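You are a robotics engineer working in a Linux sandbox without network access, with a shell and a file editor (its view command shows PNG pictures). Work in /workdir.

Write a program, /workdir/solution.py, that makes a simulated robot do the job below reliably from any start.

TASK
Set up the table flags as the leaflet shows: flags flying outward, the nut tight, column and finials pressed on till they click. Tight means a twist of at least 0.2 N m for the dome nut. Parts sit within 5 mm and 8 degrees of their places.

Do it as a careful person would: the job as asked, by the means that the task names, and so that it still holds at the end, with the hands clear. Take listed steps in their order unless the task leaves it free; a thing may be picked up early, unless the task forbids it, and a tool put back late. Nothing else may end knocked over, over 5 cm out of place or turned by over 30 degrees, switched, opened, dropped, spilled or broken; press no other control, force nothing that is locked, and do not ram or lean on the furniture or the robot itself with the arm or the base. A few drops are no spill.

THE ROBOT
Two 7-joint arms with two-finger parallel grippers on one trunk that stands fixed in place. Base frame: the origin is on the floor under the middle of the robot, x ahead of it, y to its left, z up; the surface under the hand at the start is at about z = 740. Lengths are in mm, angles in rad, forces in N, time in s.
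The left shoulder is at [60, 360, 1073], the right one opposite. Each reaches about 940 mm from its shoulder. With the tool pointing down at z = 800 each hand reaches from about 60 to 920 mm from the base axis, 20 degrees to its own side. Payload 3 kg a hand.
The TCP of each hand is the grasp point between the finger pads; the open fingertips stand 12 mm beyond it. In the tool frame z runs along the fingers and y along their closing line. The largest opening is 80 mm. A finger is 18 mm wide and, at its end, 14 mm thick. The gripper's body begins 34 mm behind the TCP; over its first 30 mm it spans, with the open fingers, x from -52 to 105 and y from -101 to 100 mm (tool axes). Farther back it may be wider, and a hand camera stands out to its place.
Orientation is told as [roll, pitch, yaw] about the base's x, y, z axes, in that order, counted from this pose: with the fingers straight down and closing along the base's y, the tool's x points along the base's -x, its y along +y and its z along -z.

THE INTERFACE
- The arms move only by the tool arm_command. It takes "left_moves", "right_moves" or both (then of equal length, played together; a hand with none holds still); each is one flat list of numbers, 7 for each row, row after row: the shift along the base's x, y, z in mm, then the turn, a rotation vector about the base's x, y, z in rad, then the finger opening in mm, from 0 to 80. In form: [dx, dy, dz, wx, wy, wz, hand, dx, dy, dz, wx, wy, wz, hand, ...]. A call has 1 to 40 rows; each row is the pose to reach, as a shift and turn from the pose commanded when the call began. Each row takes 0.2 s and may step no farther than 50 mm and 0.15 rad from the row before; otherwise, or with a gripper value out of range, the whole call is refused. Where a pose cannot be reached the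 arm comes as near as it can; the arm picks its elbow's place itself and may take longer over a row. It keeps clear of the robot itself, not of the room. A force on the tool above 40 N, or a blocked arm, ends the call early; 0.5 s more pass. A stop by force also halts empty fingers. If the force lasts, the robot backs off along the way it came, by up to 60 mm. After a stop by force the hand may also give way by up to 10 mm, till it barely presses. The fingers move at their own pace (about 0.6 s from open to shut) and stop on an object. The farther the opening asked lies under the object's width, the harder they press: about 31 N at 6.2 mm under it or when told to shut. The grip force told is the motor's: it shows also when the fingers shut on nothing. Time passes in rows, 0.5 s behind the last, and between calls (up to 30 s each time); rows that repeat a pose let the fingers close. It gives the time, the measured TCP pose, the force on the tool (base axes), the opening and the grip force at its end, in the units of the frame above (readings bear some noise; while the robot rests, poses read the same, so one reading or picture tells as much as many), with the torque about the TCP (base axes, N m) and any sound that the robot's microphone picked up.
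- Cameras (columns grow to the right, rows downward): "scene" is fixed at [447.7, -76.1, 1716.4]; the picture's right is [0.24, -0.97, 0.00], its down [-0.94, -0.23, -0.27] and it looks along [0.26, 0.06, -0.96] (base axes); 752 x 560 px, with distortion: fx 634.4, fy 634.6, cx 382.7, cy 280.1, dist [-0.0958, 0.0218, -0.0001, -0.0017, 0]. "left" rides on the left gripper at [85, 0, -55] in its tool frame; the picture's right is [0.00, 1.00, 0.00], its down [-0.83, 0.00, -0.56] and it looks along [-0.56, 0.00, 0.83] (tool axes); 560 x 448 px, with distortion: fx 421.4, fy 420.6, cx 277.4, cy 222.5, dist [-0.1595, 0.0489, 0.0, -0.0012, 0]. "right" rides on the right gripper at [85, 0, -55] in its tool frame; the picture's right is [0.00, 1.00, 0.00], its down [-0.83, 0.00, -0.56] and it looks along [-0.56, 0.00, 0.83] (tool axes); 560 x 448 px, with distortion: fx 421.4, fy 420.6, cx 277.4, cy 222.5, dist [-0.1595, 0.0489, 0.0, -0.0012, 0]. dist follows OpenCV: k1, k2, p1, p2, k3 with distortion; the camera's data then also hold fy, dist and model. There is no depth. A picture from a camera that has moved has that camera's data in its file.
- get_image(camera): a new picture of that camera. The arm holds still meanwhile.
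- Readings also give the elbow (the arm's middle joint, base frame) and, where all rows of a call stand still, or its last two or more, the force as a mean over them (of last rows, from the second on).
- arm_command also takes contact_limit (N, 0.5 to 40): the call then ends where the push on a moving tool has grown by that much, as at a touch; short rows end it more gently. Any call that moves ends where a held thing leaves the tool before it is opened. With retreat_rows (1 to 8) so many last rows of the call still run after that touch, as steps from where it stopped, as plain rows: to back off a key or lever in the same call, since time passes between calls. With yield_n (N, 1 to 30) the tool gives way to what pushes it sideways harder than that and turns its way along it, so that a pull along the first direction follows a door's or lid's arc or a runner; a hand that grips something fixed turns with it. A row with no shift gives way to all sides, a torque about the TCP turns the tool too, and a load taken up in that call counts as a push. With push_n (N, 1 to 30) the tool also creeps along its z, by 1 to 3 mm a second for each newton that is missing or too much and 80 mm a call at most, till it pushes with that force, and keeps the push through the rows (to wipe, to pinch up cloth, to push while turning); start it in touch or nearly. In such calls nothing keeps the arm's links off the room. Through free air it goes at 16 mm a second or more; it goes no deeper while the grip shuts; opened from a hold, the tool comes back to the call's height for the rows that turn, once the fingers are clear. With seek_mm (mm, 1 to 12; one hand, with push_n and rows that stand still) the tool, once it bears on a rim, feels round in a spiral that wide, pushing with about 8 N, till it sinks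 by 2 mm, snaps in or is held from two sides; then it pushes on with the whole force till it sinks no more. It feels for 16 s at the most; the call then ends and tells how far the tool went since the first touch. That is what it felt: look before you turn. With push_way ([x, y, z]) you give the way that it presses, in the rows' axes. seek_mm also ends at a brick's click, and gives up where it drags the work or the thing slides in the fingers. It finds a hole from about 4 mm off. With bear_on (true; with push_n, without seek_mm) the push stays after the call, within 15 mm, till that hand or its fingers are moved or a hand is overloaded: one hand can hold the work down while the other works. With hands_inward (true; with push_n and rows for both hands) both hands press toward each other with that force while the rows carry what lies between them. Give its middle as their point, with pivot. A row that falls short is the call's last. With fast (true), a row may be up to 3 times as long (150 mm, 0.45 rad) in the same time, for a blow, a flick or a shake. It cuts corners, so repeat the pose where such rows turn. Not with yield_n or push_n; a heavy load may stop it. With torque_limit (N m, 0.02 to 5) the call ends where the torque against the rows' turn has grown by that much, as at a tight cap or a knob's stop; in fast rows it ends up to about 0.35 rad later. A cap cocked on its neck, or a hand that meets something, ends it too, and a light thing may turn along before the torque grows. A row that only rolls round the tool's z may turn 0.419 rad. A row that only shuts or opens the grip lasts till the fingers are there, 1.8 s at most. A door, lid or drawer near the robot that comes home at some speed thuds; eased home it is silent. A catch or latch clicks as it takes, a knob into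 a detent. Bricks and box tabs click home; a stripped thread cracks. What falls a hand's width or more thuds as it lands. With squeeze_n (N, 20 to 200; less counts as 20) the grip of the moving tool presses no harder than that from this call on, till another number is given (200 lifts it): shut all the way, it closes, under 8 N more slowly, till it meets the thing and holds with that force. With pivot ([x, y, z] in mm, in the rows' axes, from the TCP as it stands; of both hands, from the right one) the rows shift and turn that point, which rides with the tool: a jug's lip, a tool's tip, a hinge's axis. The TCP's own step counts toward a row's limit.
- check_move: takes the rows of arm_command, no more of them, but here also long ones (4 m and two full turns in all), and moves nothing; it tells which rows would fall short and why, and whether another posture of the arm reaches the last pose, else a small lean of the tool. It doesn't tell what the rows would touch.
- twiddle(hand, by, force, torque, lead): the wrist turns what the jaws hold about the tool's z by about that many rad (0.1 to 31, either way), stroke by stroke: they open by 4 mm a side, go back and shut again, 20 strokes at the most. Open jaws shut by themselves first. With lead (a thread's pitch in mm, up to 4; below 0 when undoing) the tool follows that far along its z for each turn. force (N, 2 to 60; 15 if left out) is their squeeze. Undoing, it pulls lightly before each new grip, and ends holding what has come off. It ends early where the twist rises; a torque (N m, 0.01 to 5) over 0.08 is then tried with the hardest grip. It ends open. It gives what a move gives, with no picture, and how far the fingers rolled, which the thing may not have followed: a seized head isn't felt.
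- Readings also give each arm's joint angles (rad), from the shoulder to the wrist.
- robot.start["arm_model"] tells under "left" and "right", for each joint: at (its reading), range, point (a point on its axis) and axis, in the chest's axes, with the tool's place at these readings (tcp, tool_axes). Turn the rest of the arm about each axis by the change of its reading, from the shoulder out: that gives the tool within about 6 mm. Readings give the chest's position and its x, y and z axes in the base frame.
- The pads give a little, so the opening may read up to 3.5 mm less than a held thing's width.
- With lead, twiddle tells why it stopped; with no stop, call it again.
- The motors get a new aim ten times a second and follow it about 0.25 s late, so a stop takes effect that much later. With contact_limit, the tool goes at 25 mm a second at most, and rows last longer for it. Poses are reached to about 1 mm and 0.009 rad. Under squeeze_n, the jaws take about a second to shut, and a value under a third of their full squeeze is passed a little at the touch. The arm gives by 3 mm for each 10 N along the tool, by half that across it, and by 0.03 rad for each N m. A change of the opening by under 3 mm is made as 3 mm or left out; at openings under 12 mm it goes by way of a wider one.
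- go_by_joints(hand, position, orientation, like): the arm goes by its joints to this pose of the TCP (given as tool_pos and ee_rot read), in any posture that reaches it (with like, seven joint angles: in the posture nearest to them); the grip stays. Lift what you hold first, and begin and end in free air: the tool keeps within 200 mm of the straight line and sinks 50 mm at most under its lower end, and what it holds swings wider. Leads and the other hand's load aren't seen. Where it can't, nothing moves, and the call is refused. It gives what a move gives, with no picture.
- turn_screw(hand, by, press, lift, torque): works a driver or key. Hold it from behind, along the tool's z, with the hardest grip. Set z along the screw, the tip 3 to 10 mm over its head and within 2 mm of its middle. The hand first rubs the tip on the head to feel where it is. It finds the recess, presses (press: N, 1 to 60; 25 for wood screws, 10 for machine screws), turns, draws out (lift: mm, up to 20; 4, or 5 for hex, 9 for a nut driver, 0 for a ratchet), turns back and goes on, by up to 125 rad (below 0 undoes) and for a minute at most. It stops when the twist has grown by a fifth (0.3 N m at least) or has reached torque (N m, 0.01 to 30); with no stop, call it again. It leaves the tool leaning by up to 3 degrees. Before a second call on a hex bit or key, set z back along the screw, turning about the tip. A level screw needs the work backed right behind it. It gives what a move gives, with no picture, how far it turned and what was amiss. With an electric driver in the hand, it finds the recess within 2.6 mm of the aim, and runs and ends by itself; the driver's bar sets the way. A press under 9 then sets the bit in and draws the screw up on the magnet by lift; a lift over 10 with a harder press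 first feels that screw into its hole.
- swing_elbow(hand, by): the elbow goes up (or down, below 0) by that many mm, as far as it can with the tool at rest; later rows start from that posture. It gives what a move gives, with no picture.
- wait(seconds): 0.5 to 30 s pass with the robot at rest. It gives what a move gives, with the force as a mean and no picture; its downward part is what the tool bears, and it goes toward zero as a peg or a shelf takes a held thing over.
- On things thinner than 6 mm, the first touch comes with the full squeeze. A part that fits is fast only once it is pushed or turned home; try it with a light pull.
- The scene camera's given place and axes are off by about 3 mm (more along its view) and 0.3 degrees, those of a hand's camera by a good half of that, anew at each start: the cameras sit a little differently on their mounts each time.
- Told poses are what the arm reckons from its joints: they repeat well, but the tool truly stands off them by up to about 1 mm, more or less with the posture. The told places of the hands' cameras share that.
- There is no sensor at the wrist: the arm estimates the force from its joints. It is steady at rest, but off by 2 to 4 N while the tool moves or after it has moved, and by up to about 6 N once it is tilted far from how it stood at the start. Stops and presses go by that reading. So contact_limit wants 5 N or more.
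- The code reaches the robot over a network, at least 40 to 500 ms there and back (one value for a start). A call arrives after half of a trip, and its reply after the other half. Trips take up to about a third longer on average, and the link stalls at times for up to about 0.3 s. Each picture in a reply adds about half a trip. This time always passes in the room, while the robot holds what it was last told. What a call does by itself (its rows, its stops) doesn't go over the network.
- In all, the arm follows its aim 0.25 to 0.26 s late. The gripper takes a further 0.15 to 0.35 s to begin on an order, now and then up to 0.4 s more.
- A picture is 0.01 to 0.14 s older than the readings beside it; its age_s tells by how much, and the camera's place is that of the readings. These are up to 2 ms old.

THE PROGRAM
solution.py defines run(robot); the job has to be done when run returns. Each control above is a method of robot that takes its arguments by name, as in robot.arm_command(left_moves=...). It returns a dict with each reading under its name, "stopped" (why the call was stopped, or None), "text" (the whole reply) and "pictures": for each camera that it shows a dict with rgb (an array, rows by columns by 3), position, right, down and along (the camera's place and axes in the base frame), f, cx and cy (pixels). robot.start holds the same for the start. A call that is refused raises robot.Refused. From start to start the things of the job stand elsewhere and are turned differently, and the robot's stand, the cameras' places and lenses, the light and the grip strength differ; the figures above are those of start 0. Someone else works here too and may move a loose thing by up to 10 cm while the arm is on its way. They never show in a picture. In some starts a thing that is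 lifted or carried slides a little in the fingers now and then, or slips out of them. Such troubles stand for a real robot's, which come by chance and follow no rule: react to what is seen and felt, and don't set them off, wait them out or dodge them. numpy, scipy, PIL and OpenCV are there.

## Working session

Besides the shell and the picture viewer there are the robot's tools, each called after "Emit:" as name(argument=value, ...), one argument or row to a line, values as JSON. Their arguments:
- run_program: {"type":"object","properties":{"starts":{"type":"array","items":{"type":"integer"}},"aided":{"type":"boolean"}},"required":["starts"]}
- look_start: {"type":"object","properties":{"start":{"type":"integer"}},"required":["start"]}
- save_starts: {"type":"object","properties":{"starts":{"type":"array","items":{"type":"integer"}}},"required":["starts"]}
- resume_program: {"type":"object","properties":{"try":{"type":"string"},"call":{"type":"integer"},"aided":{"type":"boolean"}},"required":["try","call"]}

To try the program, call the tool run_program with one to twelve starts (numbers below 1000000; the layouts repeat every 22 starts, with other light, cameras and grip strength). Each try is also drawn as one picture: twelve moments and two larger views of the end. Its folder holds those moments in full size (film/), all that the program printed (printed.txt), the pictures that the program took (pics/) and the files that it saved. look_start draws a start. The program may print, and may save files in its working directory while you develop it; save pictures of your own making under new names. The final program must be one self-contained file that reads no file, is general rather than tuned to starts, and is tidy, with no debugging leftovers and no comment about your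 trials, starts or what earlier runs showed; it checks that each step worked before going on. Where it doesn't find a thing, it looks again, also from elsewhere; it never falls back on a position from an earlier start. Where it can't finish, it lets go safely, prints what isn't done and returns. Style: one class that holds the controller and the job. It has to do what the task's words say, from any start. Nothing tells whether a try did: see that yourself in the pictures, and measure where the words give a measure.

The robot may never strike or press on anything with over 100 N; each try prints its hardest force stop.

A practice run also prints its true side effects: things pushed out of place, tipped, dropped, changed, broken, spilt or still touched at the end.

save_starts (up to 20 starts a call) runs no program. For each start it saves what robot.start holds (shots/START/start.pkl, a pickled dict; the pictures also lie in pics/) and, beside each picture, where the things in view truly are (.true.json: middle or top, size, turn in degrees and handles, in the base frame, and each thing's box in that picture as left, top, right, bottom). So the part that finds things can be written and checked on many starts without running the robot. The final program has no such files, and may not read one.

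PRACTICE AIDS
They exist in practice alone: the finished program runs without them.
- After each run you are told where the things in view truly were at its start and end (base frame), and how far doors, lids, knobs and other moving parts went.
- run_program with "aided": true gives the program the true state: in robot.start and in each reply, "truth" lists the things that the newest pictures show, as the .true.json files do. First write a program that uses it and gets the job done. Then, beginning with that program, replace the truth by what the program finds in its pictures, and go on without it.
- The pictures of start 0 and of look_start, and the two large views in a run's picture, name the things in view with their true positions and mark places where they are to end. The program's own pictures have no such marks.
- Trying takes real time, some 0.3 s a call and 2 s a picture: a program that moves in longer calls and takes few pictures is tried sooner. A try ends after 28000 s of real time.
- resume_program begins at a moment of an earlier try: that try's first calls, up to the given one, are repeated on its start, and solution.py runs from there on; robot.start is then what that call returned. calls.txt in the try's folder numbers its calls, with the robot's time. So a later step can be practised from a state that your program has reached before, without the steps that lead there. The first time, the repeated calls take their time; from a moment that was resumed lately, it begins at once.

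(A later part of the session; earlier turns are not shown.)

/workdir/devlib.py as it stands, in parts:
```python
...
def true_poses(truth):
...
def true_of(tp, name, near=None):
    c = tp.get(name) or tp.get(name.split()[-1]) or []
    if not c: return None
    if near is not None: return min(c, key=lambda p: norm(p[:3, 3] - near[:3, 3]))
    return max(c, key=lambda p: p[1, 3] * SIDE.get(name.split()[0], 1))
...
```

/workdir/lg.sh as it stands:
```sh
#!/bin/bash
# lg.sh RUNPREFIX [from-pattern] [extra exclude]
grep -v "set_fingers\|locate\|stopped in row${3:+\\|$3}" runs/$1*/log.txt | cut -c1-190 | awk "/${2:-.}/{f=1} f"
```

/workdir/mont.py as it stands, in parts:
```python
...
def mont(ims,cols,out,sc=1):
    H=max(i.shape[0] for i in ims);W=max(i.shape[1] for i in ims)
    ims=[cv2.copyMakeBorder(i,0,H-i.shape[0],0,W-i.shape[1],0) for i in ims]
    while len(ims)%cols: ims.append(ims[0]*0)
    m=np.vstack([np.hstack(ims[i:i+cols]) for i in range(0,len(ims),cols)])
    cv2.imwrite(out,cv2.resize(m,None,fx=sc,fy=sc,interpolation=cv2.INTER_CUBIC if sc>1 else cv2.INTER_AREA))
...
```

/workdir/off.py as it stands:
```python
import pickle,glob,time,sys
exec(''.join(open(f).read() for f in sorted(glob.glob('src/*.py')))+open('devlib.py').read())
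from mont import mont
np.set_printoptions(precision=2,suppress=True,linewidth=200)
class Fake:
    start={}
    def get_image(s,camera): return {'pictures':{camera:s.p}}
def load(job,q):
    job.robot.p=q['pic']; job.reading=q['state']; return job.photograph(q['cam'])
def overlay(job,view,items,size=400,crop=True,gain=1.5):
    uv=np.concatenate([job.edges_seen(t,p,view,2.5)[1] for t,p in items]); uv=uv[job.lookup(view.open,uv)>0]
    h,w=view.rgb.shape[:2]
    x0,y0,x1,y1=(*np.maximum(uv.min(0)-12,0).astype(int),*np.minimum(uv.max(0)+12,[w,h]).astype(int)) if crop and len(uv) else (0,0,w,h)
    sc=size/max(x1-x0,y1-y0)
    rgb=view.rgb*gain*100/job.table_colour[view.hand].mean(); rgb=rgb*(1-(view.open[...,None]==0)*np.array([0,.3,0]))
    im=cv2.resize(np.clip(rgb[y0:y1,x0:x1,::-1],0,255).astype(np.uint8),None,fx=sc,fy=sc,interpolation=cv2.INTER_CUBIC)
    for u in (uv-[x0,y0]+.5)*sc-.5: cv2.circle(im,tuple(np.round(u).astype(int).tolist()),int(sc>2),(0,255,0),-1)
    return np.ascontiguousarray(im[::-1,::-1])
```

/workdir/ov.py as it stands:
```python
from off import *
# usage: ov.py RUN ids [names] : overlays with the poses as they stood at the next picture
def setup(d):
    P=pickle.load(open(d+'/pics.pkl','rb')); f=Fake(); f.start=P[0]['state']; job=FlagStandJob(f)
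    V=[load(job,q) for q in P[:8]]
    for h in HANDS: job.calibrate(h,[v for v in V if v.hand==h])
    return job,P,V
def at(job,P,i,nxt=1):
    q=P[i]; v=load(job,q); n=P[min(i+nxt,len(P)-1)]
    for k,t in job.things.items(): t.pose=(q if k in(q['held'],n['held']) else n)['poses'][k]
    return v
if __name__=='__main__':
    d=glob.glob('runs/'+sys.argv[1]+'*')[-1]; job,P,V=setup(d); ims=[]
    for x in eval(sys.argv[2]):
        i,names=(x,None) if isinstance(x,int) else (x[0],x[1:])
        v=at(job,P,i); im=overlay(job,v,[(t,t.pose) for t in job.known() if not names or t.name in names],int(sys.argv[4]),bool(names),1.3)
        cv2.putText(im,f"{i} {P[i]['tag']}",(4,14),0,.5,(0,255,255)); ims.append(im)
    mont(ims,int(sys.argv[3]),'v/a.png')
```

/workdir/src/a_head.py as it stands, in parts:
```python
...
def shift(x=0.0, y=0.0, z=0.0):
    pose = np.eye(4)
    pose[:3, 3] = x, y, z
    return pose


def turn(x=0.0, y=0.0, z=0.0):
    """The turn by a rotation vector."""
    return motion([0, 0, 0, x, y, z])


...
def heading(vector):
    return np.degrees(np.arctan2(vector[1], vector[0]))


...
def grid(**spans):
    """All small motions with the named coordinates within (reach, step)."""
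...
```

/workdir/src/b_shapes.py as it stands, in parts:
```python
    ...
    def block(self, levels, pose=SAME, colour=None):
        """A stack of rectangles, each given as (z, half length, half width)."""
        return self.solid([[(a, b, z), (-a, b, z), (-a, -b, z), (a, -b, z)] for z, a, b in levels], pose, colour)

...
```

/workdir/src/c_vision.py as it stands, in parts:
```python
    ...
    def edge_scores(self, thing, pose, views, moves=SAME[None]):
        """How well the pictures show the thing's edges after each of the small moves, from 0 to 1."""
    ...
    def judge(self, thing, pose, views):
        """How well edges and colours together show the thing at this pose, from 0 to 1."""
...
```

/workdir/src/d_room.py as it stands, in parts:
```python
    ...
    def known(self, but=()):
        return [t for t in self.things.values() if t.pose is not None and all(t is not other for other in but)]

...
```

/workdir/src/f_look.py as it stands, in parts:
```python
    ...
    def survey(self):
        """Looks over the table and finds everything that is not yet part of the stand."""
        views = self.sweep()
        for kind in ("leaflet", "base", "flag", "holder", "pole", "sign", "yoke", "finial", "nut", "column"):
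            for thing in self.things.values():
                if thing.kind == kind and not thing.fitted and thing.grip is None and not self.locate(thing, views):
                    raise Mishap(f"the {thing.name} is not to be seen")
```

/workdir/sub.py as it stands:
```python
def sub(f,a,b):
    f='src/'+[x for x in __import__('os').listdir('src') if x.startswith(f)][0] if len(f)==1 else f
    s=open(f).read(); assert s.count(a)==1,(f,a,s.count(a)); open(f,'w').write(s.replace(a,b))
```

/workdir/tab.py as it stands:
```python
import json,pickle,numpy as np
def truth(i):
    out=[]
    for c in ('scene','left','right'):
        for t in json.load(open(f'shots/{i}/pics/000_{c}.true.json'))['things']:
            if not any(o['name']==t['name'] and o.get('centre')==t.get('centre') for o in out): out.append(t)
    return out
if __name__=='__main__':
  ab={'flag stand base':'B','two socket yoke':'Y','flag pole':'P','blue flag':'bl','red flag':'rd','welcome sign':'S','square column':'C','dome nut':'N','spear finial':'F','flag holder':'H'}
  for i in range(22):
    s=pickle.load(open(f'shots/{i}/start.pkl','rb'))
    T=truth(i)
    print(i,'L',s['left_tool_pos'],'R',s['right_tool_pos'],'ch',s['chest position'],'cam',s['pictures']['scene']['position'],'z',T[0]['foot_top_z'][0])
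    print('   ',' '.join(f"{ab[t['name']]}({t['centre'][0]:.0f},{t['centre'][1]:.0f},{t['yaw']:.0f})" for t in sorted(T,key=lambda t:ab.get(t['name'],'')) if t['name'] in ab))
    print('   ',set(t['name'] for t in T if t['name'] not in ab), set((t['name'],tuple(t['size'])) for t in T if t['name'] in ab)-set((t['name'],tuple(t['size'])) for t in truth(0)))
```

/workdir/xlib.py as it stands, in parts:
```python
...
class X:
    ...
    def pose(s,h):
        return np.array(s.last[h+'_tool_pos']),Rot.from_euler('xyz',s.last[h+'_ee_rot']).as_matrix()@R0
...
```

```bash
cd /workdir && grep -h "locate" runs/021_start[0-5]/log.txt | cut -c1-130 | grep "leaflet"; python3 -c "
import pickle
for r in (1,4,5):
  P=pickle.load(open(f'runs/021_start{r}/pics.pkl','rb'))
  print([t for p in P for t in p['truth'] if t['name']=='leaflet'][0])
"; ./lg.sh 021_start2 place_base | grep -v "feel.*, 4) -> False" | head -70
```

```text
    [21 p8 t52] locate(leaflet, [rec,rec]) -> True 1.4s
    [279 p49 t564] locate(leaflet, [rec,rec]) -> True 
    [21 p8 t50] locate(leaflet, [rec,rec]) -> False 1.1s
    [21 p8 t49] locate(leaflet, [rec,rec]) -> True 
    [21 p8 t51] locate(leaflet, [rec,rec]) -> True 1.1s
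    [93 p24 t214] locate(leaflet, [rec,rec]) -> True 
    [21 p8 t54] locate(leaflet, [rec,rec]) -> False 1.0s
    [21 p8 t50] locate(leaflet, [rec,rec]) -> False 1.1s
{'name': 'leaflet', 'centre': [1009.0, -45.0, 873.0], 'size': [420.0, 193.0, 265.0], 'yaw': -84.0, 'tilt': 0, 'foot_top_z': [740.0, 1005.0]}
{'name': 'leaflet', 'centre': [1050.0, 98.0, 873.0], 'size': [420.0, 193.0, 265.0], 'yaw': -96.0, 'tilt': 0, 'foot_top_z': [740.0, 1005.0]}
{'name': 'leaflet', 'centre': [1045.0, -53.0, 873.0], 'size': [420.0, 193.0, 265.0], 'yaw': -83.0, 'tilt': 0, 'foot_top_z': [740.0, 1005.0]}
[21 p8 t49] place_base()
    [21 p8 t49] choose_site() -> [ 630. -165.  740.]/-90 31.3s
[21 p8 t49] pick(base, plan(right,4.2,tilt 0))
    [24 p9 t86] refresh(base, [rec]) -> True  base s=0.49 err [ 1.7  0.9 -0. ] 0.2
    [26 p10 t88] refresh(base, [rec,rec]) -> True  base s=0.46 err [ 1.8  0.9 -0. ] 0.2
    [28 p10 t92] feel(right, [771.9 -71.8 780.6]/-71, 20, 3) -> False  [-0.7, 0.5, -11.2] -0.09 9.9 39.1 [771.9 -72.7 778.2]
[29 p10 t93] put_down(right, base, [ 630. -165.  740.]/-90, 804.00)
    [31 p10 t102] feel(right, [ 641.9 -165.   768.1]/180, 10, 1.50) -> True  [0.9, -0.6, -6.0] 0.05 9.9 39.3 [ 643.2 -164.7  773.5]
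[32 p10 t104] let_go(right, 34, [ 0.1 -0.1 45. ])
    [35 p11 t108] refresh(base, [rec]) -> True  base s=0.50 err [ 2.2 -0.1  0. ] 0.0
[35 p11 t108] place_base()
[35 p11 t108] install(column)
[35 p11 t108] pick(column, plan(left,15.3,tilt 20))
    [40 p12 t120] refresh(column, [rec]) -> True  column s=0.57 err [ 0.2  0.3 -0. ] 0.4
    [42 p13 t122] refresh(column, [rec,rec]) -> True  column s=0.53 err [ 0.2  0.3 -0. ] 0.5
    [44 p13 t125] feel(left, [608.3 107.  788.3]/-155, 20, 3) -> False  [0.3, -1.4, -0.7] -0.15 19.5 39.1 [607.9 106.6 788.4]
[45 p13 t126] insert(left, column, [0. 0. 0.]/-90)
    [51 p15 t148] refit_grip(left, column, [rec,rec]) -> False  column s=0.60 err [ 0.5  0.2 -0.1] 0.1 [-0.3, 2.0, 0.4] -0.04 19.5 39.0 [ 640.6 -180.8  822.1]
    [51 p15 t148] refresh(base, [rec,rec]) -> True  base s=0.46 err [ 0.1 -0.6 -0. ] -0.0
    [45 p13 t126] line_up(left, column, [0. 0. 0.]/-90) -> [ 641.1 -165.6  758. ]/180 1.2s [-0.3, 2.0, 0.4] -0.04 19.5 39.0 [ 640.6 -180.8  822.1]
    [54 p15 t152] feel(left, [ 639.2 -165.6  803.2]/-0, 7, 1) -> False  [0.9, -1.4, 4.8] 0.27 19.5 39.2 [ 639.6 -165.7  804.5]
    [55 p15 t154] feel(left, [ 639.2 -165.6  799.2]/-0, 7, 1) -> True  [0.5, -1.9, 3.4] 0.27 19.5 38.7 [ 639.5 -165.7  804.4]
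    [51 p15 t148] lower(left, column, [ 641.1 -165.6  758. ]/180) -> 10.19  [0.5, -1.9, 3.4] 0.27 19.5 38.7 [ 639.5 -165.7  804.4]
    [56 p15 t156] press(left, column, [ 641.1 -165.6  758. ]/180, 8) -> False  [0.9, 1.2, 11.0] 0.11 19.5 39.0 [ 639.7 -165.5  795.6]
   ! 72 ['heard: snap']
    [68 p15 t165] press(left, column, [ 641.1 -165.6  758. ]/180, 30) -> True  [-2.4, 3.2, 19.2] 0.23 19.5 39.1 [ 639.9 -165.5  794.4]
[73 p15 t169] let_go(left, 46, [-0.  0. 42.])
    [76 p16 t173] refresh(column, [rec]) -> True  column s=0.54 err [ 0.6  0.6 -0. ] 0.1
[76 p16 t173] install(yoke)
[76 p16 t173] pick(yoke, plan(right,7.2,tilt 10))
    [82 p17 t193] refresh(yoke, [rec]) -> True  yoke s=0.67 err [1.5 1.5 0.3] 0.1
    [84 p18 t195] refresh(yoke, [rec,rec]) -> True  yoke s=0.66 err [1.4 1.7 0.3] 0.1
    [86 p18 t198] feel(right, [625.   11.  767.9]/-95, 20, 3) -> False  [0.4, -0.3, -3.2] -0.29 19.5 38.9 [624.9  10.7 767.3]
[87 p18 t200] insert(right, yoke, [0. 0. 0.]/180)
    [93 p20 t208] refit_grip(right, yoke, [rec,rec]) -> True  yoke s=0.38 err [1.3 0.8 0.9] -0.2 [0.3, 0.7, -2.4] 0.11 19.5 38.9 [ 625.4 -147.9  854. ]
    [93 p20 t208] refresh(base, [rec,rec]) -> True  base s=0.47 err [ 1.7 -4.9 -0. ] -0.4
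    [87 p18 t200] line_up(right, yoke, [0. 0. 0.]/180) -> [ 642.7 -170.   803. ]/90  [0.3, 0.7, -2.4] 0.11 19.5 38.9 [ 625.4 -147.9  854. ]
    [96 p20 t212] feel(right, [ 642.9 -151.6  833.4]/-90, 7, 1) -> True  [-0.6, 1.6, -0.2] 0.15 19.5 39.2 [ 643.3 -151.7  839.6]
    [93 p20 t208] lower(right, yoke, [ 642.7 -170.   803. ]/90) -> 22.16  [-0.6, 1.6, -0.2] 0.15 19.5 39.2 [ 643.3 -151.7  839.6]
    [97 p20 t214] press(right, yoke, [ 642.7 -170.   803. ]/90, 8) -> False  [-2.4, 1.0, 8.5] 0.13 19.5 39.1 [ 642.8 -151.4  839.3]
    [106 p20 t222] feel(right, [ 643.  -150.3  833.4]/-90, 7, 1) -> True  [-0.7, 1.4, -0.9] 0.09 19.5 38.8 [ 643.4 -150.6  839.5]
    [103 p20 t219] lower(right, yoke, [ 642.8 -168.7  803. ]/90) -> 22.10  [-0.7, 1.4, -0.9] 0.09 19.5 38.8 [ 643.4 -150.6  839.5]
    [107 p20 t224] press(right, yoke, [ 642.8 -168.7  803. ]/90, 8) -> False  [-1.5, 0.9, 5.8] -0.01 19.5 39.1 [ 643.  -150.6  839.4]
    [115 p20 t231] feel(right, [ 642.9 -152.9  833.4]/-90, 7, 1) -> True  [-0.4, 1.4, 0.4] -0.01 19.5 39.3 [ 643.2 -152.7  839.5]
    [112 p20 t228] lower(right, yoke, [ 642.7 -171.3  803. ]/90) -> 22.14  [-0.4, 1.4, 0.4] -0.01 19.5 39.3 [ 643.2 -152.7  839.5]
    [116 p20 t233] press(right, yoke, [ 642.7 -171.3  803. ]/90, 8) -> False  [-2.3, 0.6, 8.5] -0.06 19.5 38.4 [ 643.1 -152.6  839.4]
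    [125 p20 t241] feel(right, [ 641.6 -151.6  833.4]/-90, 7, 1) -> True  [0.0, 0.1, -1.2] 0.11 19.5 38.6 [ 641.5 -152.3  839.4]
    [122 p20 t238] lower(right, yoke, [ 641.4 -170.   803. ]/90) -> 21.91  [0.0, 0.1, -1.2] 0.11 19.5 38.6 [ 641.5 -152.3  839.4]
    [126 p20 t243] press(right, yoke, [ 641.4 -170.   803. ]/90, 8) -> False  [-2.5, -0.3, 7.1] 0.07 19.5 38.7 [ 641.9 -152.1  839.3]
    [135 p20 t251] feel(right, [ 644.2 -151.6  833.4]/-90, 7, 1) -> True  [0.9, 0.2, -0.6] 0.02 19.5 39.2 [ 644.1 -152.3  839.6]
    [132 p20 t248] lower(right, yoke, [ 644. -170.  803.]/90) -> 22.15  [0.9, 0.2, -0.6] 0.02 19.5 39.2 [ 644.1 -152.3  839.6]
    [136 p20 t253] press(right, yoke, [ 644. -170.  803.]/90, 8) -> False  [-1.5, 0.0, 7.7] -0.02 19.5 38.9 [ 644.2 -152.2  839.5]
    [147 p22 t263] refit_grip(right, yoke, [rec,rec]) -> False  yoke s=0.62 err [1.7 0.2 0.9] 0.0 [-0.3, 0.9, -1.4] 0.03 19.5 38.9 [ 626.8 -151.4  853.1]
    [147 p22 t263] refresh(base, [rec,rec]) -> True  base s=0.47 err [  1.8 -10.2  -0. ] -0.3
    [142 p20 t258] line_up(right, yoke, [0. 0. 0.]/180) -> [ 642.8 -175.3  803. ]/90  [-0.3, 0.9, -1.4] 0.03 19.5 38.9 [ 626.8 -151.4  853.1]
    [150 p22 t267] feel(right, [ 643.  -156.9  833.4]/-90, 7, 1) -> True  [-0.3, 0.0, -0.1] 0.05 19.5 39.2 [ 643.2 -156.9  839.5]
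    [147 p22 t263] lower(right, yoke, [ 642.8 -175.3  803. ]/90) -> 22.17  [-0.3, 0.0, -0.1] 0.05 19.5 39.2 [ 643.2 -156.9  839.5]
    [151 p22 t269] press(right, yoke, [ 642.8 -175.3  803. ]/90, 8) -> False  [-2.8, -0.7, 8.3] 0.03 19.5 38.8 [ 643.7 -156.8  839.5]
    [160 p22 t276] feel(right, [ 643.  -154.3  833.4]/-90, 7, 1) -> True  [-0.5, 0.9, -0.8] 0.03 19.5 38.7 [ 643.  -154.3  839.7]
    [157 p22 t274] lower(right, yoke, [ 642.8 -172.7  803. ]/90) -> 22.20  [-0.5, 0.9, -0.8] 0.03 19.5 38.7 [ 643.  -154.3  839.7]
    [161 p22 t278] press(right, yoke, [ 642.8 -172.7  803. ]/90, 8) -> False  [-2.2, 0.6, 7.7] -0.13 19.5 38.7 [ 642.8 -154.2  839.6]
    [170 p22 t286] feel(right, [ 643.  -159.5  833.4]/-90, 7, 1) -> True  [0.4, -0.4, -0.2] 0.12 19.5 38.8 [ 643.3 -159.2  839.7]
    [167 p22 t283] lower(right, yoke, [ 642.7 -177.9  803. ]/90) -> 22.33  [0.4, -0.4, -0.2] 0.12 19.5 38.8 [ 643.3 -159.2  839.7]
    [171 p22 t288] press(right, yoke, [ 642.7 -177.9  803. ]/90, 8) -> False  [-1.1, -0.6, 6.4] 0.12 19.5 38.4 [ 643.6 -159.1  839.6]
    [179 p22 t296] feel(right, [ 641.6 -155.5  833.4]/-90, 7, 1) -> True  [-0.3, 0.4, -0.2] 0.05 19.5 39.2 [ 641.6 -155.7  839.8]
    [176 p22 t293] lower(right, yoke, [ 641.4 -173.9  803. ]/90) -> 22.39  [-0.3, 0.4, -0.2] 0.05 19.5 39.2 [ 641.6 -155.7  839.8]
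    [180 p22 t298] press(right, yoke, [ 641.4 -173.9  803. ]/90, 8) -> False  [-1.9, 0.2, 6.3] 0.03 19.5 39.6 [ 641.8 -155.6  839.7]
    [187 p22 t304] feel(right, [ 644.4 -158.3  833.4]/-90, 7, 1) -> True  [0.2, 1.2, -0.8] 0.03 19.5 39.2 [ 644.  -159.   839.6]
    [184 p22 t301] lower(right, yoke, [ 644.1 -176.7  803. ]/90) -> 22.17  [0.2, 1.2, -0.8] 0.03 19.5 39.2 [ 644.  -159.   839.6]
    [188 p22 t306] press(right, yoke, [ 644.1 -176.7  803. ]/90, 8) -> False  [-2.3, -0.2, 7.5] 0.0 19.5 39.1 [ 644.8 -158.3  839.3]
```

View /workdir/runs/021_start0/film.png

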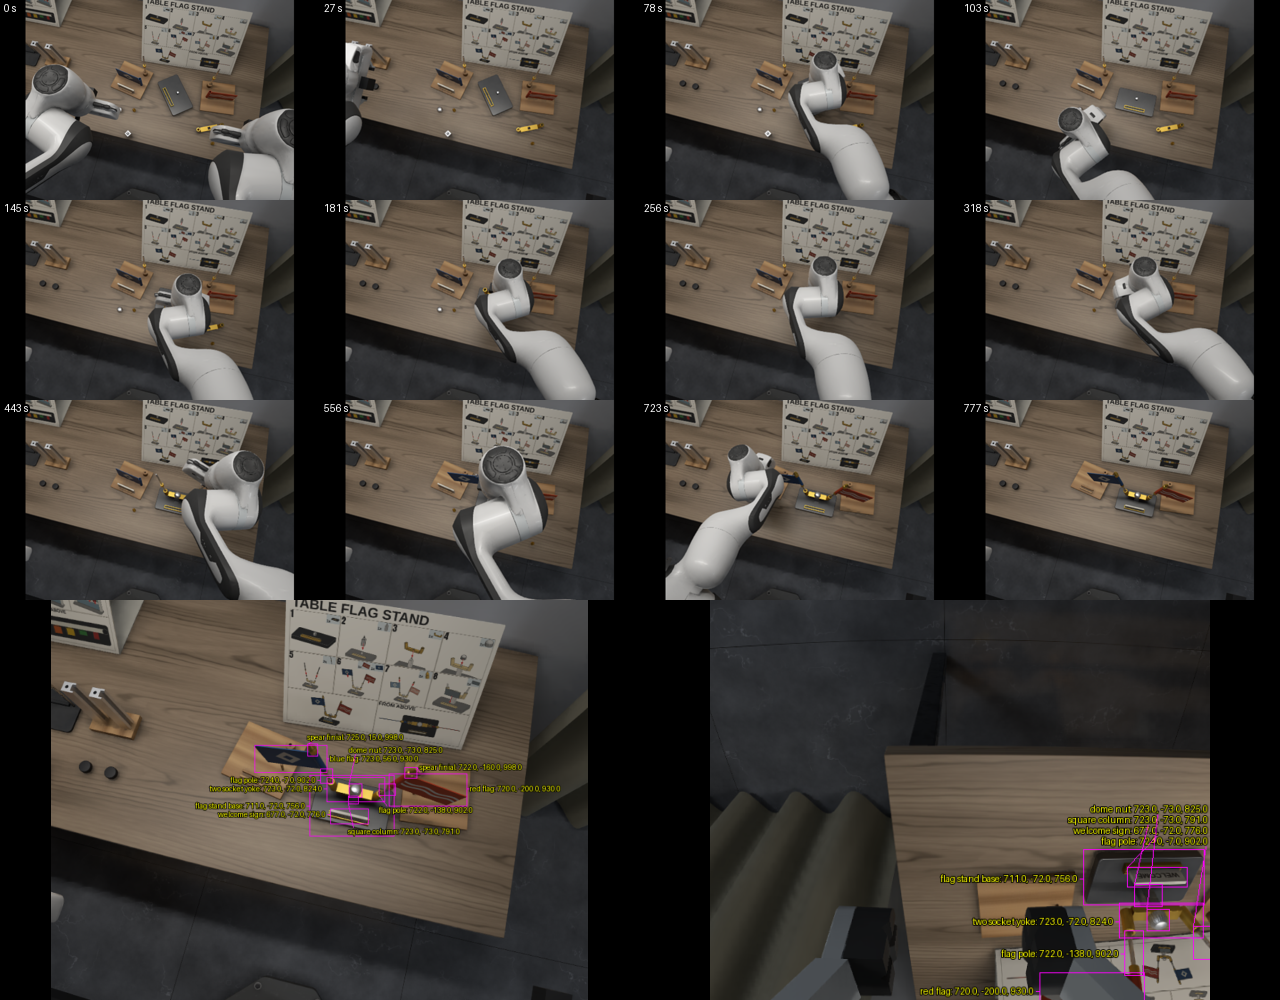

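```bash
cd /workdir && grep -h "locate" runs/021_start2/log.txt | cut -c1-130; python3 ov.py 021_start2 "[5,6,7,18,19,21]" 3 480
```

```text
    [21 p8 t49] locate(leaflet, [rec,rec]) -> True 
    [21 p8 t49] locate(base, [rec,rec]) -> True 2.7s base s=0.65 err [ 1.9  0.2 -0. ] 0.1
    [21 p8 t49] locate(left flag, [rec,rec]) -> True  left flag s=0.73 err [1.3 0.  0.5] 0.1
    [21 p8 t49] locate(right flag, [rec,rec]) -> True  right flag s=0.59 err [ 0.9 -1.   0.5] 0.1
    [21 p8 t49] locate(left holder, [rec,rec]) -> True 1.0s
    [21 p8 t49] locate(right holder, [rec,rec]) -> True  right holder s=0.58 err [ 1.5 -0.6  0.3] 0.1
    [21 p8 t49] locate(left pole, [rec,rec]) -> True  left pole s=0.46 err [ 1.2 -0.1 -0. ] 0.1
    [21 p8 t49] locate(right pole, [rec,rec]) -> True  right pole s=0.43 err [ 1.3  0.2 -0. ] 0.1
    [21 p8 t49] locate(sign, [rec,rec]) -> True  sign s=0.70 err [ 2.1  0.1 -0. ] 0.3
    [21 p8 t49] locate(yoke, [rec,rec]) -> True  yoke s=0.73 err [1.3 0.  0.3] 0.3
    [21 p8 t49] locate(left finial, [rec,rec]) -> True  left finial s=0.50 err [ 2.2 -0.8  0.3] -0.4
    [21 p8 t49] locate(right finial, [rec,rec]) -> True  right finial s=0.50 err [1.6 0.6 0.3] 0.3
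    [21 p8 t49] locate(nut, [rec,rec]) -> True  nut s=0.39 err [ 1.1 -0.5 -0. ] -0.4
    [21 p8 t49] locate(column, [rec,rec]) -> True  column s=0.32 err [ 0.6  0.2 -0. ] 0.4Traceback (most recent call last):
  File "/workdir/ov.py", line 16, in <module>
    v=at(job,P,i); im=overlay(job,v,[(t,t.pose) for t in job.known() if not names or t.name in names],int(sys.argv[4]),bool(names),1.3)
                      ~~~~~~~^^^^^^^^^^^^^^^^^^^^^^^^^^^^^^^^^^^^^^^^^^^^^^^^^^^^^^^^^^^^^^^^^^^^^^^^^^^^^^^^^^^^^^^^^^^^^^^^^^^^^^^^^^
  File "/workdir/off.py", line 11, in overlay
    uv=np.concatenate([job.edges_seen(t,p,view,2.5)[1] for t,p in items]); uv=uv[job.lookup(view.open,uv)>0]
ValueError: need at least one array to concatenate
```

View /workdir/v/a.png

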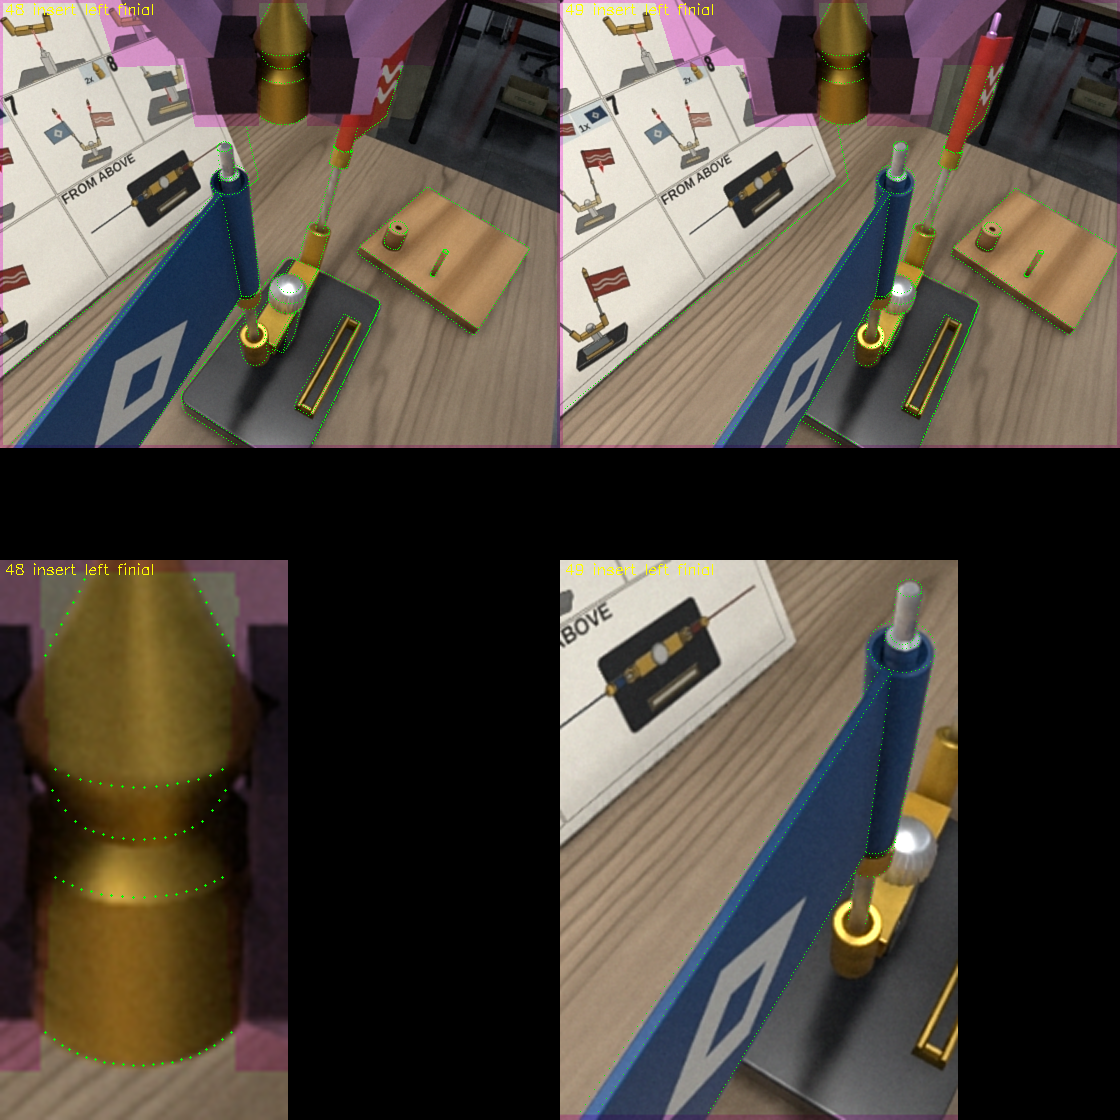

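```bash
cd /workdir && sed -i 's/n=P\[min(i+nxt,len(P)-1)\]/n=P[min(max(i+nxt,8),len(P)-1)]/' ov.py && python3 ov.py 021_start2 "[15,18,19,21]" 2 560
```

```text
(no output)
```

View /workdir/v/a.png

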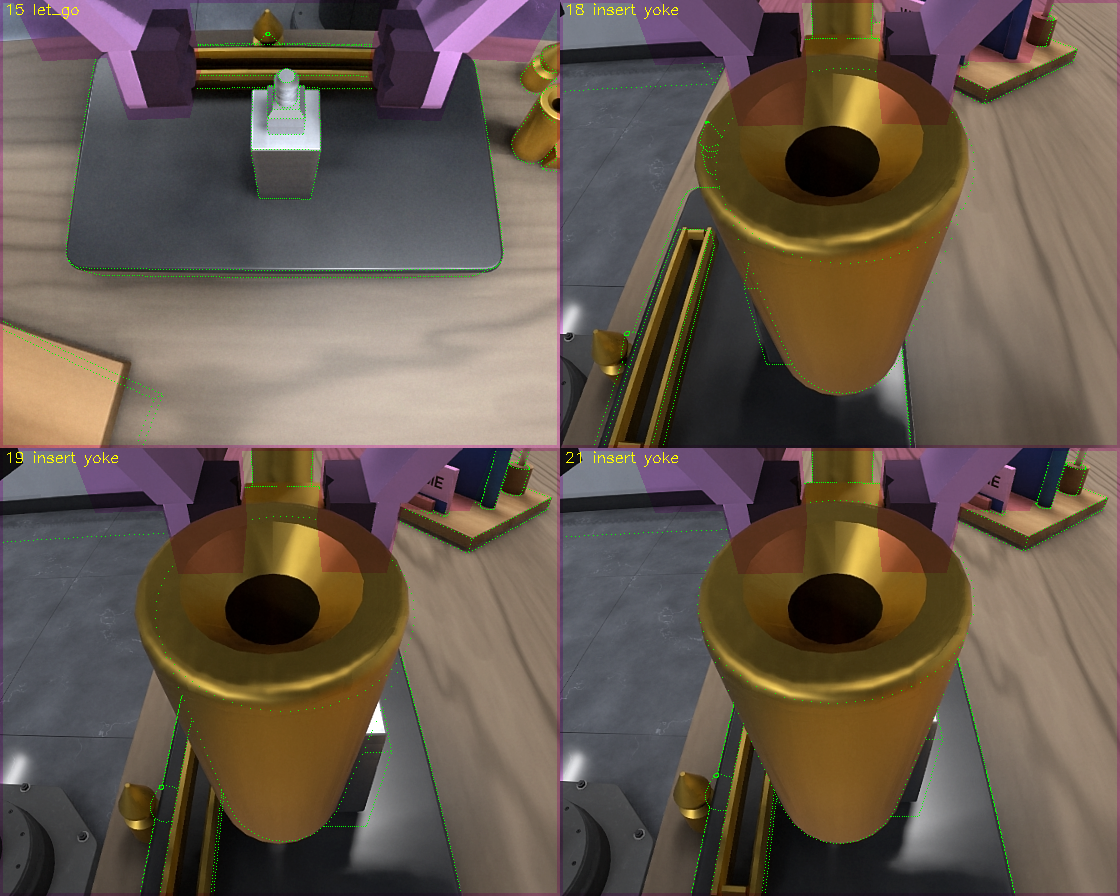

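```bash
cd /workdir && cat > t10.py <<'E'
from ov import *
ims=[]
for r in (1,2):
    job,P,V=setup(f'runs/021_start{r}')
    t=[t for p in P for t in p['truth'] if t['name']=='leaflet'][0]
    T=shift(*t['centre'][:2],740)@turn(z=t['yaw']); L=job.things['leaflet']
    print(job.judge(L,T,V),[round(job.edge_scores(L,T,[v])[0],2) for v in V])
    ims+=[overlay(job,v,[(L,T)],330,False,1.2) for v in V]
mont(ims,4,'v/a.png')
E
python3 t10.py
```

```text
0.7112038067522469 [np.float64(0.42), np.float64(0.66), np.float64(0.69), np.float64(0.61), np.float64(0.63), np.float64(0.67), np.float64(0.63), np.float64(0.75)]
0.38835600148963834 [np.float64(0.0), np.float64(0.38), np.float64(0.32), np.float64(0.18), np.float64(0.3), np.float64(0.29), np.float64(0.34), np.float64(0.47)]
```

View /workdir/v/a.png

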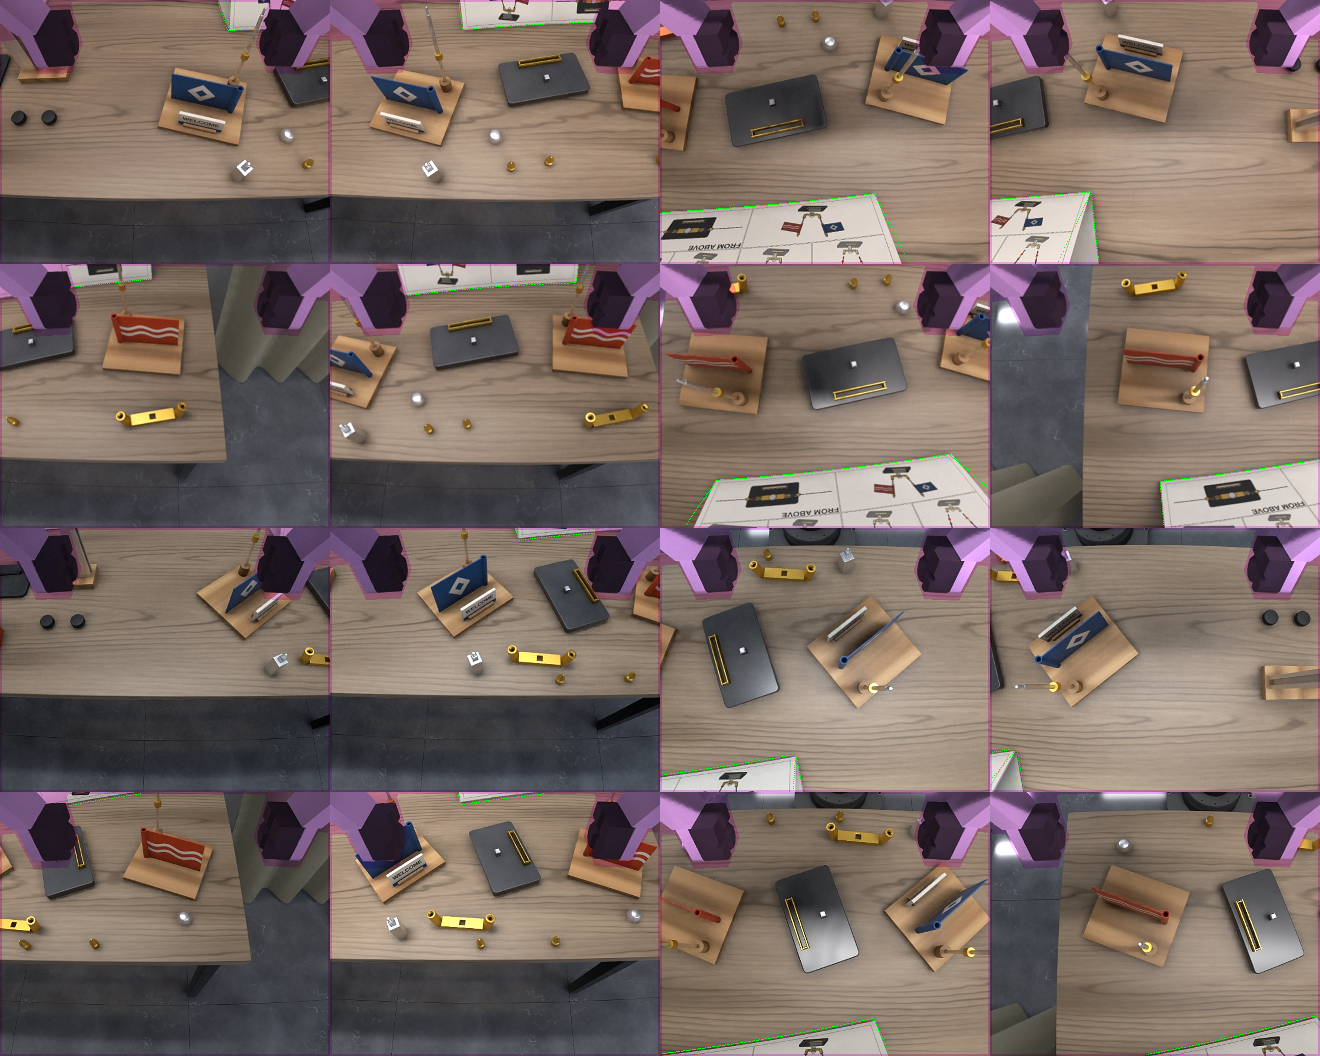

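```bash
cd /workdir && ./lg.sh 021_start0 'install.left finial' 'feel.*, [34]) -> False' | cut -c1-170| head -60
```

```text
[301 p54 t610] install(left finial)
[301 p54 t610] pick(left finial, plan(left,3.2,tilt 0))
    [306 p55 t624] refresh(left finial, [rec]) -> True  left finial s=0.57 err [-1.   0.9  0.3] 0.2
    [308 p56 t626] refresh(left finial, [rec,rec]) -> True  left finial s=0.55 err [-1.   0.8  0.3] -0.4
[311 p56 t631] insert(left, left finial, [-0.  0.  0.]/-150)
    [316 p58 t641] refit_grip(left, left finial, [rec,rec]) -> False  left finial s=0.41 err [-0.2  0.4 -0.6] 0.3 [2.3, 0.3, 0.6] -0.26 12.4 30.8 [ 739.8   28.4 1021. ]
    [316 p58 t641] refresh(left pole, [rec,rec]) -> True  left pole s=0.44 err [-0.3  0.8 -0.7] -0.0
    [311 p56 t631] line_up(left, left finial, [-0.  0.  0.]/-150) -> [724.1  12.1 982.3]/-60  [2.3, 0.3, 0.6] -0.26 12.4 30.8 [ 739.8   28.4 1021. ]
    [319 p58 t645] feel(left, [ 724.1   17.  1003.6]/120, 7, 1) -> False  [2.1, 1.0, 1.3] -0.18 12.4 30.6 [ 724.9   16.8 1003.3]
    [320 p58 t648] feel(left, [ 724.1   16.5 1001.7]/120, 7, 1) -> False  [1.3, 0.9, 1.1] -0.19 12.4 30.7 [ 723.1   16.6 1001.6]
    [321 p58 t649] feel(left, [724.1  15.1 995.3]/120, 7, 1) -> False  [0.9, 2.0, 3.3] -0.13 12.4 31.2 [724.9  15.5 997.9]
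    [316 p58 t641] lower(left, left finial, [724.1  12.1 982.3]/-60) -> 1.12  [0.9, 2.0, 3.3] -0.13 12.4 31.2 [724.9  15.5 997.9]
   ! 327 ['heard: snap']
    [322 p58 t651] press(left, left finial, [724.1  12.1 982.3]/-60, 30) -> True  [0.7, 3.0, 13.6] -0.16 12.4 30.8 [725.3  15.7 996.3]
[328 p58 t656] let_go(left, 36, [ 0.2  9.3 41. ])
    [331 p59 t660] refresh(left finial, [rec]) -> True  left finial s=0.55 err [-0.4 -0.2 -0.8] 0.5
[331 p59 t660] install(right finial)
[331 p59 t660] pick(right finial, plan(right,2.9,tilt 0))
    [334 p60 t668] refresh(right finial, [rec]) -> True  right finial s=0.55 err [-1.  -0.5  0.3] 0.4
    [336 p61 t671] refresh(right finial, [rec,rec]) -> True  right finial s=0.56 err [-0.9 -0.5  0.3] 0.2
[339 p61 t676] insert(right, right finial, [-0. -0.  0.]/165)
    [345 p63 t688] refit_grip(right, right finial, [rec,rec]) -> False  right finial s=0.32 err [-1.   0.  -0.1] 0.4 [-1.4, 0.6, 0.7] 0.03 12.4 31.1 [ 705.8 -160.7 1023.7
    [345 p63 t688] refresh(right pole, [rec,rec]) -> True  right pole s=0.51 err [-0.3  0.  -0.9] -0.0
    [339 p61 t676] line_up(right, right finial, [-0. -0.  0.]/165) -> [ 721.4 -156.1  982.1]/74  [-1.4, 0.6, 0.7] 0.03 12.4 31.1 [ 705.8 -160.7 1023.7]
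    [348 p63 t692] feel(right, [ 721.2 -161.7 1003.7]/-106, 7, 1) -> False  [-0.5, 0.8, 0.6] 0.08 12.4 30.7 [ 720.9 -161.3 1003. ]
    [349 p63 t695] feel(right, [ 721.2 -161.3 1001.7]/-106, 7, 1) -> False  [-0.6, 0.5, 0.6] 0.07 12.4 31.2 [ 720.8 -161.5 1001.8]
    [350 p63 t696] feel(right, [ 721.2 -159.8  995.4]/-106, 7, 1) -> False  [-1.4, -1.2, 5.2] 0.01 12.4 30.7 [ 722.1 -159.7  998.7]
    [345 p63 t688] lower(right, right finial, [ 721.4 -156.1  982.1]/74) -> 1.71  [-1.4, -1.2, 5.2] 0.01 12.4 30.7 [ 722.1 -159.7  998.7]
   ! 354 ['heard: snap']
    [351 p63 t698] press(right, right finial, [ 721.4 -156.1  982.1]/74, 30) -> True  [-1.3, -3.0, 13.1] 0.05 12.4 31.3 [ 722.4 -159.7  997.6]
[355 p63 t702] let_go(right, 36, [-0.1 -9.2 41. ])
    [358 p64 t706] refresh(right finial, [rec]) -> True  right finial s=0.53 err [-0.4  1.6 -0.9] -0.4
[358 p64 t706] install(sign)
[358 p64 t706] pick(sign, plan(left,17.4,tilt 10))
    [362 p65 t718] refresh(sign, [rec]) -> True  sign s=0.69 err [ 0.1  0.8 -0. ] 0.2
    [364 p66 t721] refresh(sign, [rec,rec]) -> True  sign s=0.66 err [ 0.1  1.5 -0. ] 0.2
[367 p66 t727] insert(left, sign, [0. 0. 0.]/0)
    [374 p68 t742] refit_grip(left, sign, [rec,rec]) -> False  sign s=0.65 err [ 0.1  0.7 -0.5] -0.1 [1.9, 1.4, 0.6] -0.29 5.2 31.2 [677.  -71.2 823.8]
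    [374 p68 t742] refresh(base, [rec,rec]) -> True  base s=0.33 err [ 1.2  0.7 -0. ] -0.9
    [367 p66 t727] line_up(left, sign, [0. 0. 0.]/0) -> [679.2 -70.8 758. ]/-91 2.4s [1.9, 1.4, 0.6] -0.29 5.2 31.2 [677.  -71.2 823.8]
    [377 p68 t746] feel(left, [679.3 -69.7 805.4]/89, 7, 1) -> False  [3.3, 1.2, 4.1] -0.12 5.2 31.2 [679.9 -70.3 808.4]
    [378 p68 t748] feel(left, [679.3 -69.7 804.4]/89, 7, 1) -> False  [1.6, 0.0, 10.1] -0.06 5.2 30.8 [679.8 -70.3 808.3]
    [379 p68 t750] feel(left, [679.3 -69.7 802.4]/89, 7, 1) -> True  [1.6, -0.2, 1.4] -0.09 5.2 30.9 [679.1 -70.3 808.5]
    [374 p68 t742] lower(left, sign, [679.2 -70.8 758. ]/-91) -> 9.18  [1.6, -0.2, 1.4] -0.09 5.2 30.9 [679.1 -70.3 808.5]
    [380 p68 t752] press(left, sign, [679.2 -70.8 758. ]/-91, 8) -> False  [-1.2, 0.7, 9.0] 0.13 5.2 31.1 [678.1 -70.7 800.1]
[392 p68 t762] let_go(left, 13, [ 0. -0. 42.])
    [395 p69 t767] refresh(sign, [rec]) -> True  sign s=0.78 err [-0.3  1.1 -0. ] -0.1
cpu 39.944498989
```

```bash
cd /workdir && cat lay.py; cat t9.py | head -60
```

```text
from off import *
from tab import truth
def world(i):
    f=Fake(); f.start=pickle.load(open(f'shots/{i}/start.pkl','rb'))
    job=FlagStandJob(f); T=truth(i); tp=true_poses(T)
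    for n,t in job.things.items(): t.pose=true_of(tp,n)
    for h in HANDS: job.things[h+' holder'].pose=job.things[h+' flag'].pose@inv(HOLDER_PIN[h])
    L=[t for t in T if t['name']=='leaflet' and t['centre'][1]<400]
    if L: job.things['leaflet'].pose=shift(*L[0]['centre'][:2],740)@turn(z=L[0]['yaw'])
    return job,T
if __name__=='__main__':
    for i in range(22):
        job,T=world(i); print(i,[(t['name'][:8],t['centre'][:2],t['yaw']) for t in T if 'centre' in t and t['name'] in('leaflet','grooved post','thumb nut')])
from off import *
ims=[]
for d in sorted(glob.glob('runs/013*')):
    job=FlagStandJob(Fake())
    P=pickle.load(open(d+'/pics.pkl','rb'))[:7]
    tp=true_poses(sum([p['truth'] for p in P],[]))
    V=[load(job,q) for q in P[1:]]
    for h in HANDS: job.calibrate(h,[v for v in V if v.hand==h])
    t=job.things['column']; T=true_of(tp,'column'); T=job.fit([(t,T)],V,T,ON_TABLE)@T
    print(job.judge(t,T,V),job.edge_scores(t,T,V),job.colour_shares(t.marks,T,V))
    for v in job.facing(t,T,V)[:2]:
        ims.append(overlay(job,v,[(t,T)],260,True,1))
        v.rgb=np.dstack([v.colours['silver'],v.colours['pale'],abs(v.edges)])*200.; ims.append(overlay(job,v,[(t,T)],260,True,1))
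mont(ims,6,'v/a.png')
```

```bash
cd /workdir && python3 - <<'E'
from sub import sub
sub('b','''            "leaflet": [block([(0, 210, 96.5), (265, 210, 1)], colour="pale")]}''','''            "leaflet": [block([(0, 210, 96.5), (265, 210, 1)])]}''')
sub('b','''        return things
''','''        things["leaflet"].marks = [("pale", grid(x=(200, 40))[:, :3] + [0, -92, 12])]
        return things
''')
sub('a','''"sign": 180, "leaflet": 180, ''','''"sign": 180, ''')
sub('c','step = np.clip(thing.radius / 12, 3, 16)','step = np.clip(thing.radius / 12, 3, 8)')
E
cat > sv.py <<'E'
from ov import *
# survey regression: sv.py RUNPREFIX...
from multiprocessing import Pool
def one(d):
    job,P,V=setup(d); job.sweep=lambda:V; T=sum([p['truth'] or [] for p in P[:8]],[]); tp=true_poses(T)
    L=[t for t in T if t['name']=='leaflet' and t['centre'][1]<400]
    if L: tp['leaflet']=[shift(*L[0]['centre'][:2],740)@turn(z=L[0]['yaw'])]
    t0=time.process_time(); out=d[5:]
    try: job.survey()
    except Exception as e: out+=' FAIL '+repr(e)
    for t in job.known():
        U=true_of(tp,t.name,t.pose); e=0 if U is None else norm((U-t.pose)[:2,3]); a=0 if U is None else abs((heading(t.pose[:,0])-heading(U[:,0])+t.period/2)%t.period-t.period/2)
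        out+=f" {t.kind[:2]}{t.score*100:.0f}"+(f"(!{e:.0f},{a:.0f})" if e>3.5 or a>3 else '')
    return out+f' {time.process_time()-t0:.0f}s'
if __name__=='__main__':
    cv2.setNumThreads(1)
    for r in Pool(2).imap(one,sorted(d for p in sys.argv[1:] for d in glob.glob('runs/'+p+'*') if glob.glob(d+'/pics.pkl'))): print(r)
E
export OMP_NUM_THREADS=1 OPENBLAS_NUM_THREADS=1; python3 sv.py 015 016 021
```

```text
015_start5 ba62 co31 yo70 nu44 si65 le68 fi48 po38(!4,0) fl72 ho52 fi45 po35(!4,0) fl60 ho56 10s
016_start6 FAIL Mishap('the right flag is not to be seen') ba64 le26(!430,3) fl68 7s
021_start0 FAIL Mishap('the yoke is not to be seen') ba67 si55 le34(!385,4) po58(!4,0) fl72 ho56 po44 fl60 ho57 8s
021_start1 ba55 co34 yo72 nu40 si54 le72 fi46 po27 fl66 ho49 fi44 po36 fl59 ho55 10s
021_start2 ba66 co32 yo73 nu39 si70 le72(!4,0) fi50 po46 fl73 ho54 fi50 po44 fl59 ho58 10s
021_start3 ba62 co31 yo73 nu41 si66 le71 fi46 po37 fl74 ho53 fi45 po35 fl61 ho54 12s
021_start4 ba59 co30 yo67 nu37 si54 le77 fi56 po41(!4,0) fl65 ho48 fi42 po39 fl60 ho54 10s
021_start5 ba62 co31 yo69 nu44 si64 le68 fi49 po37(!4,0) fl71 ho52 fi46 po38(!4,0) fl60 ho56 10s
```

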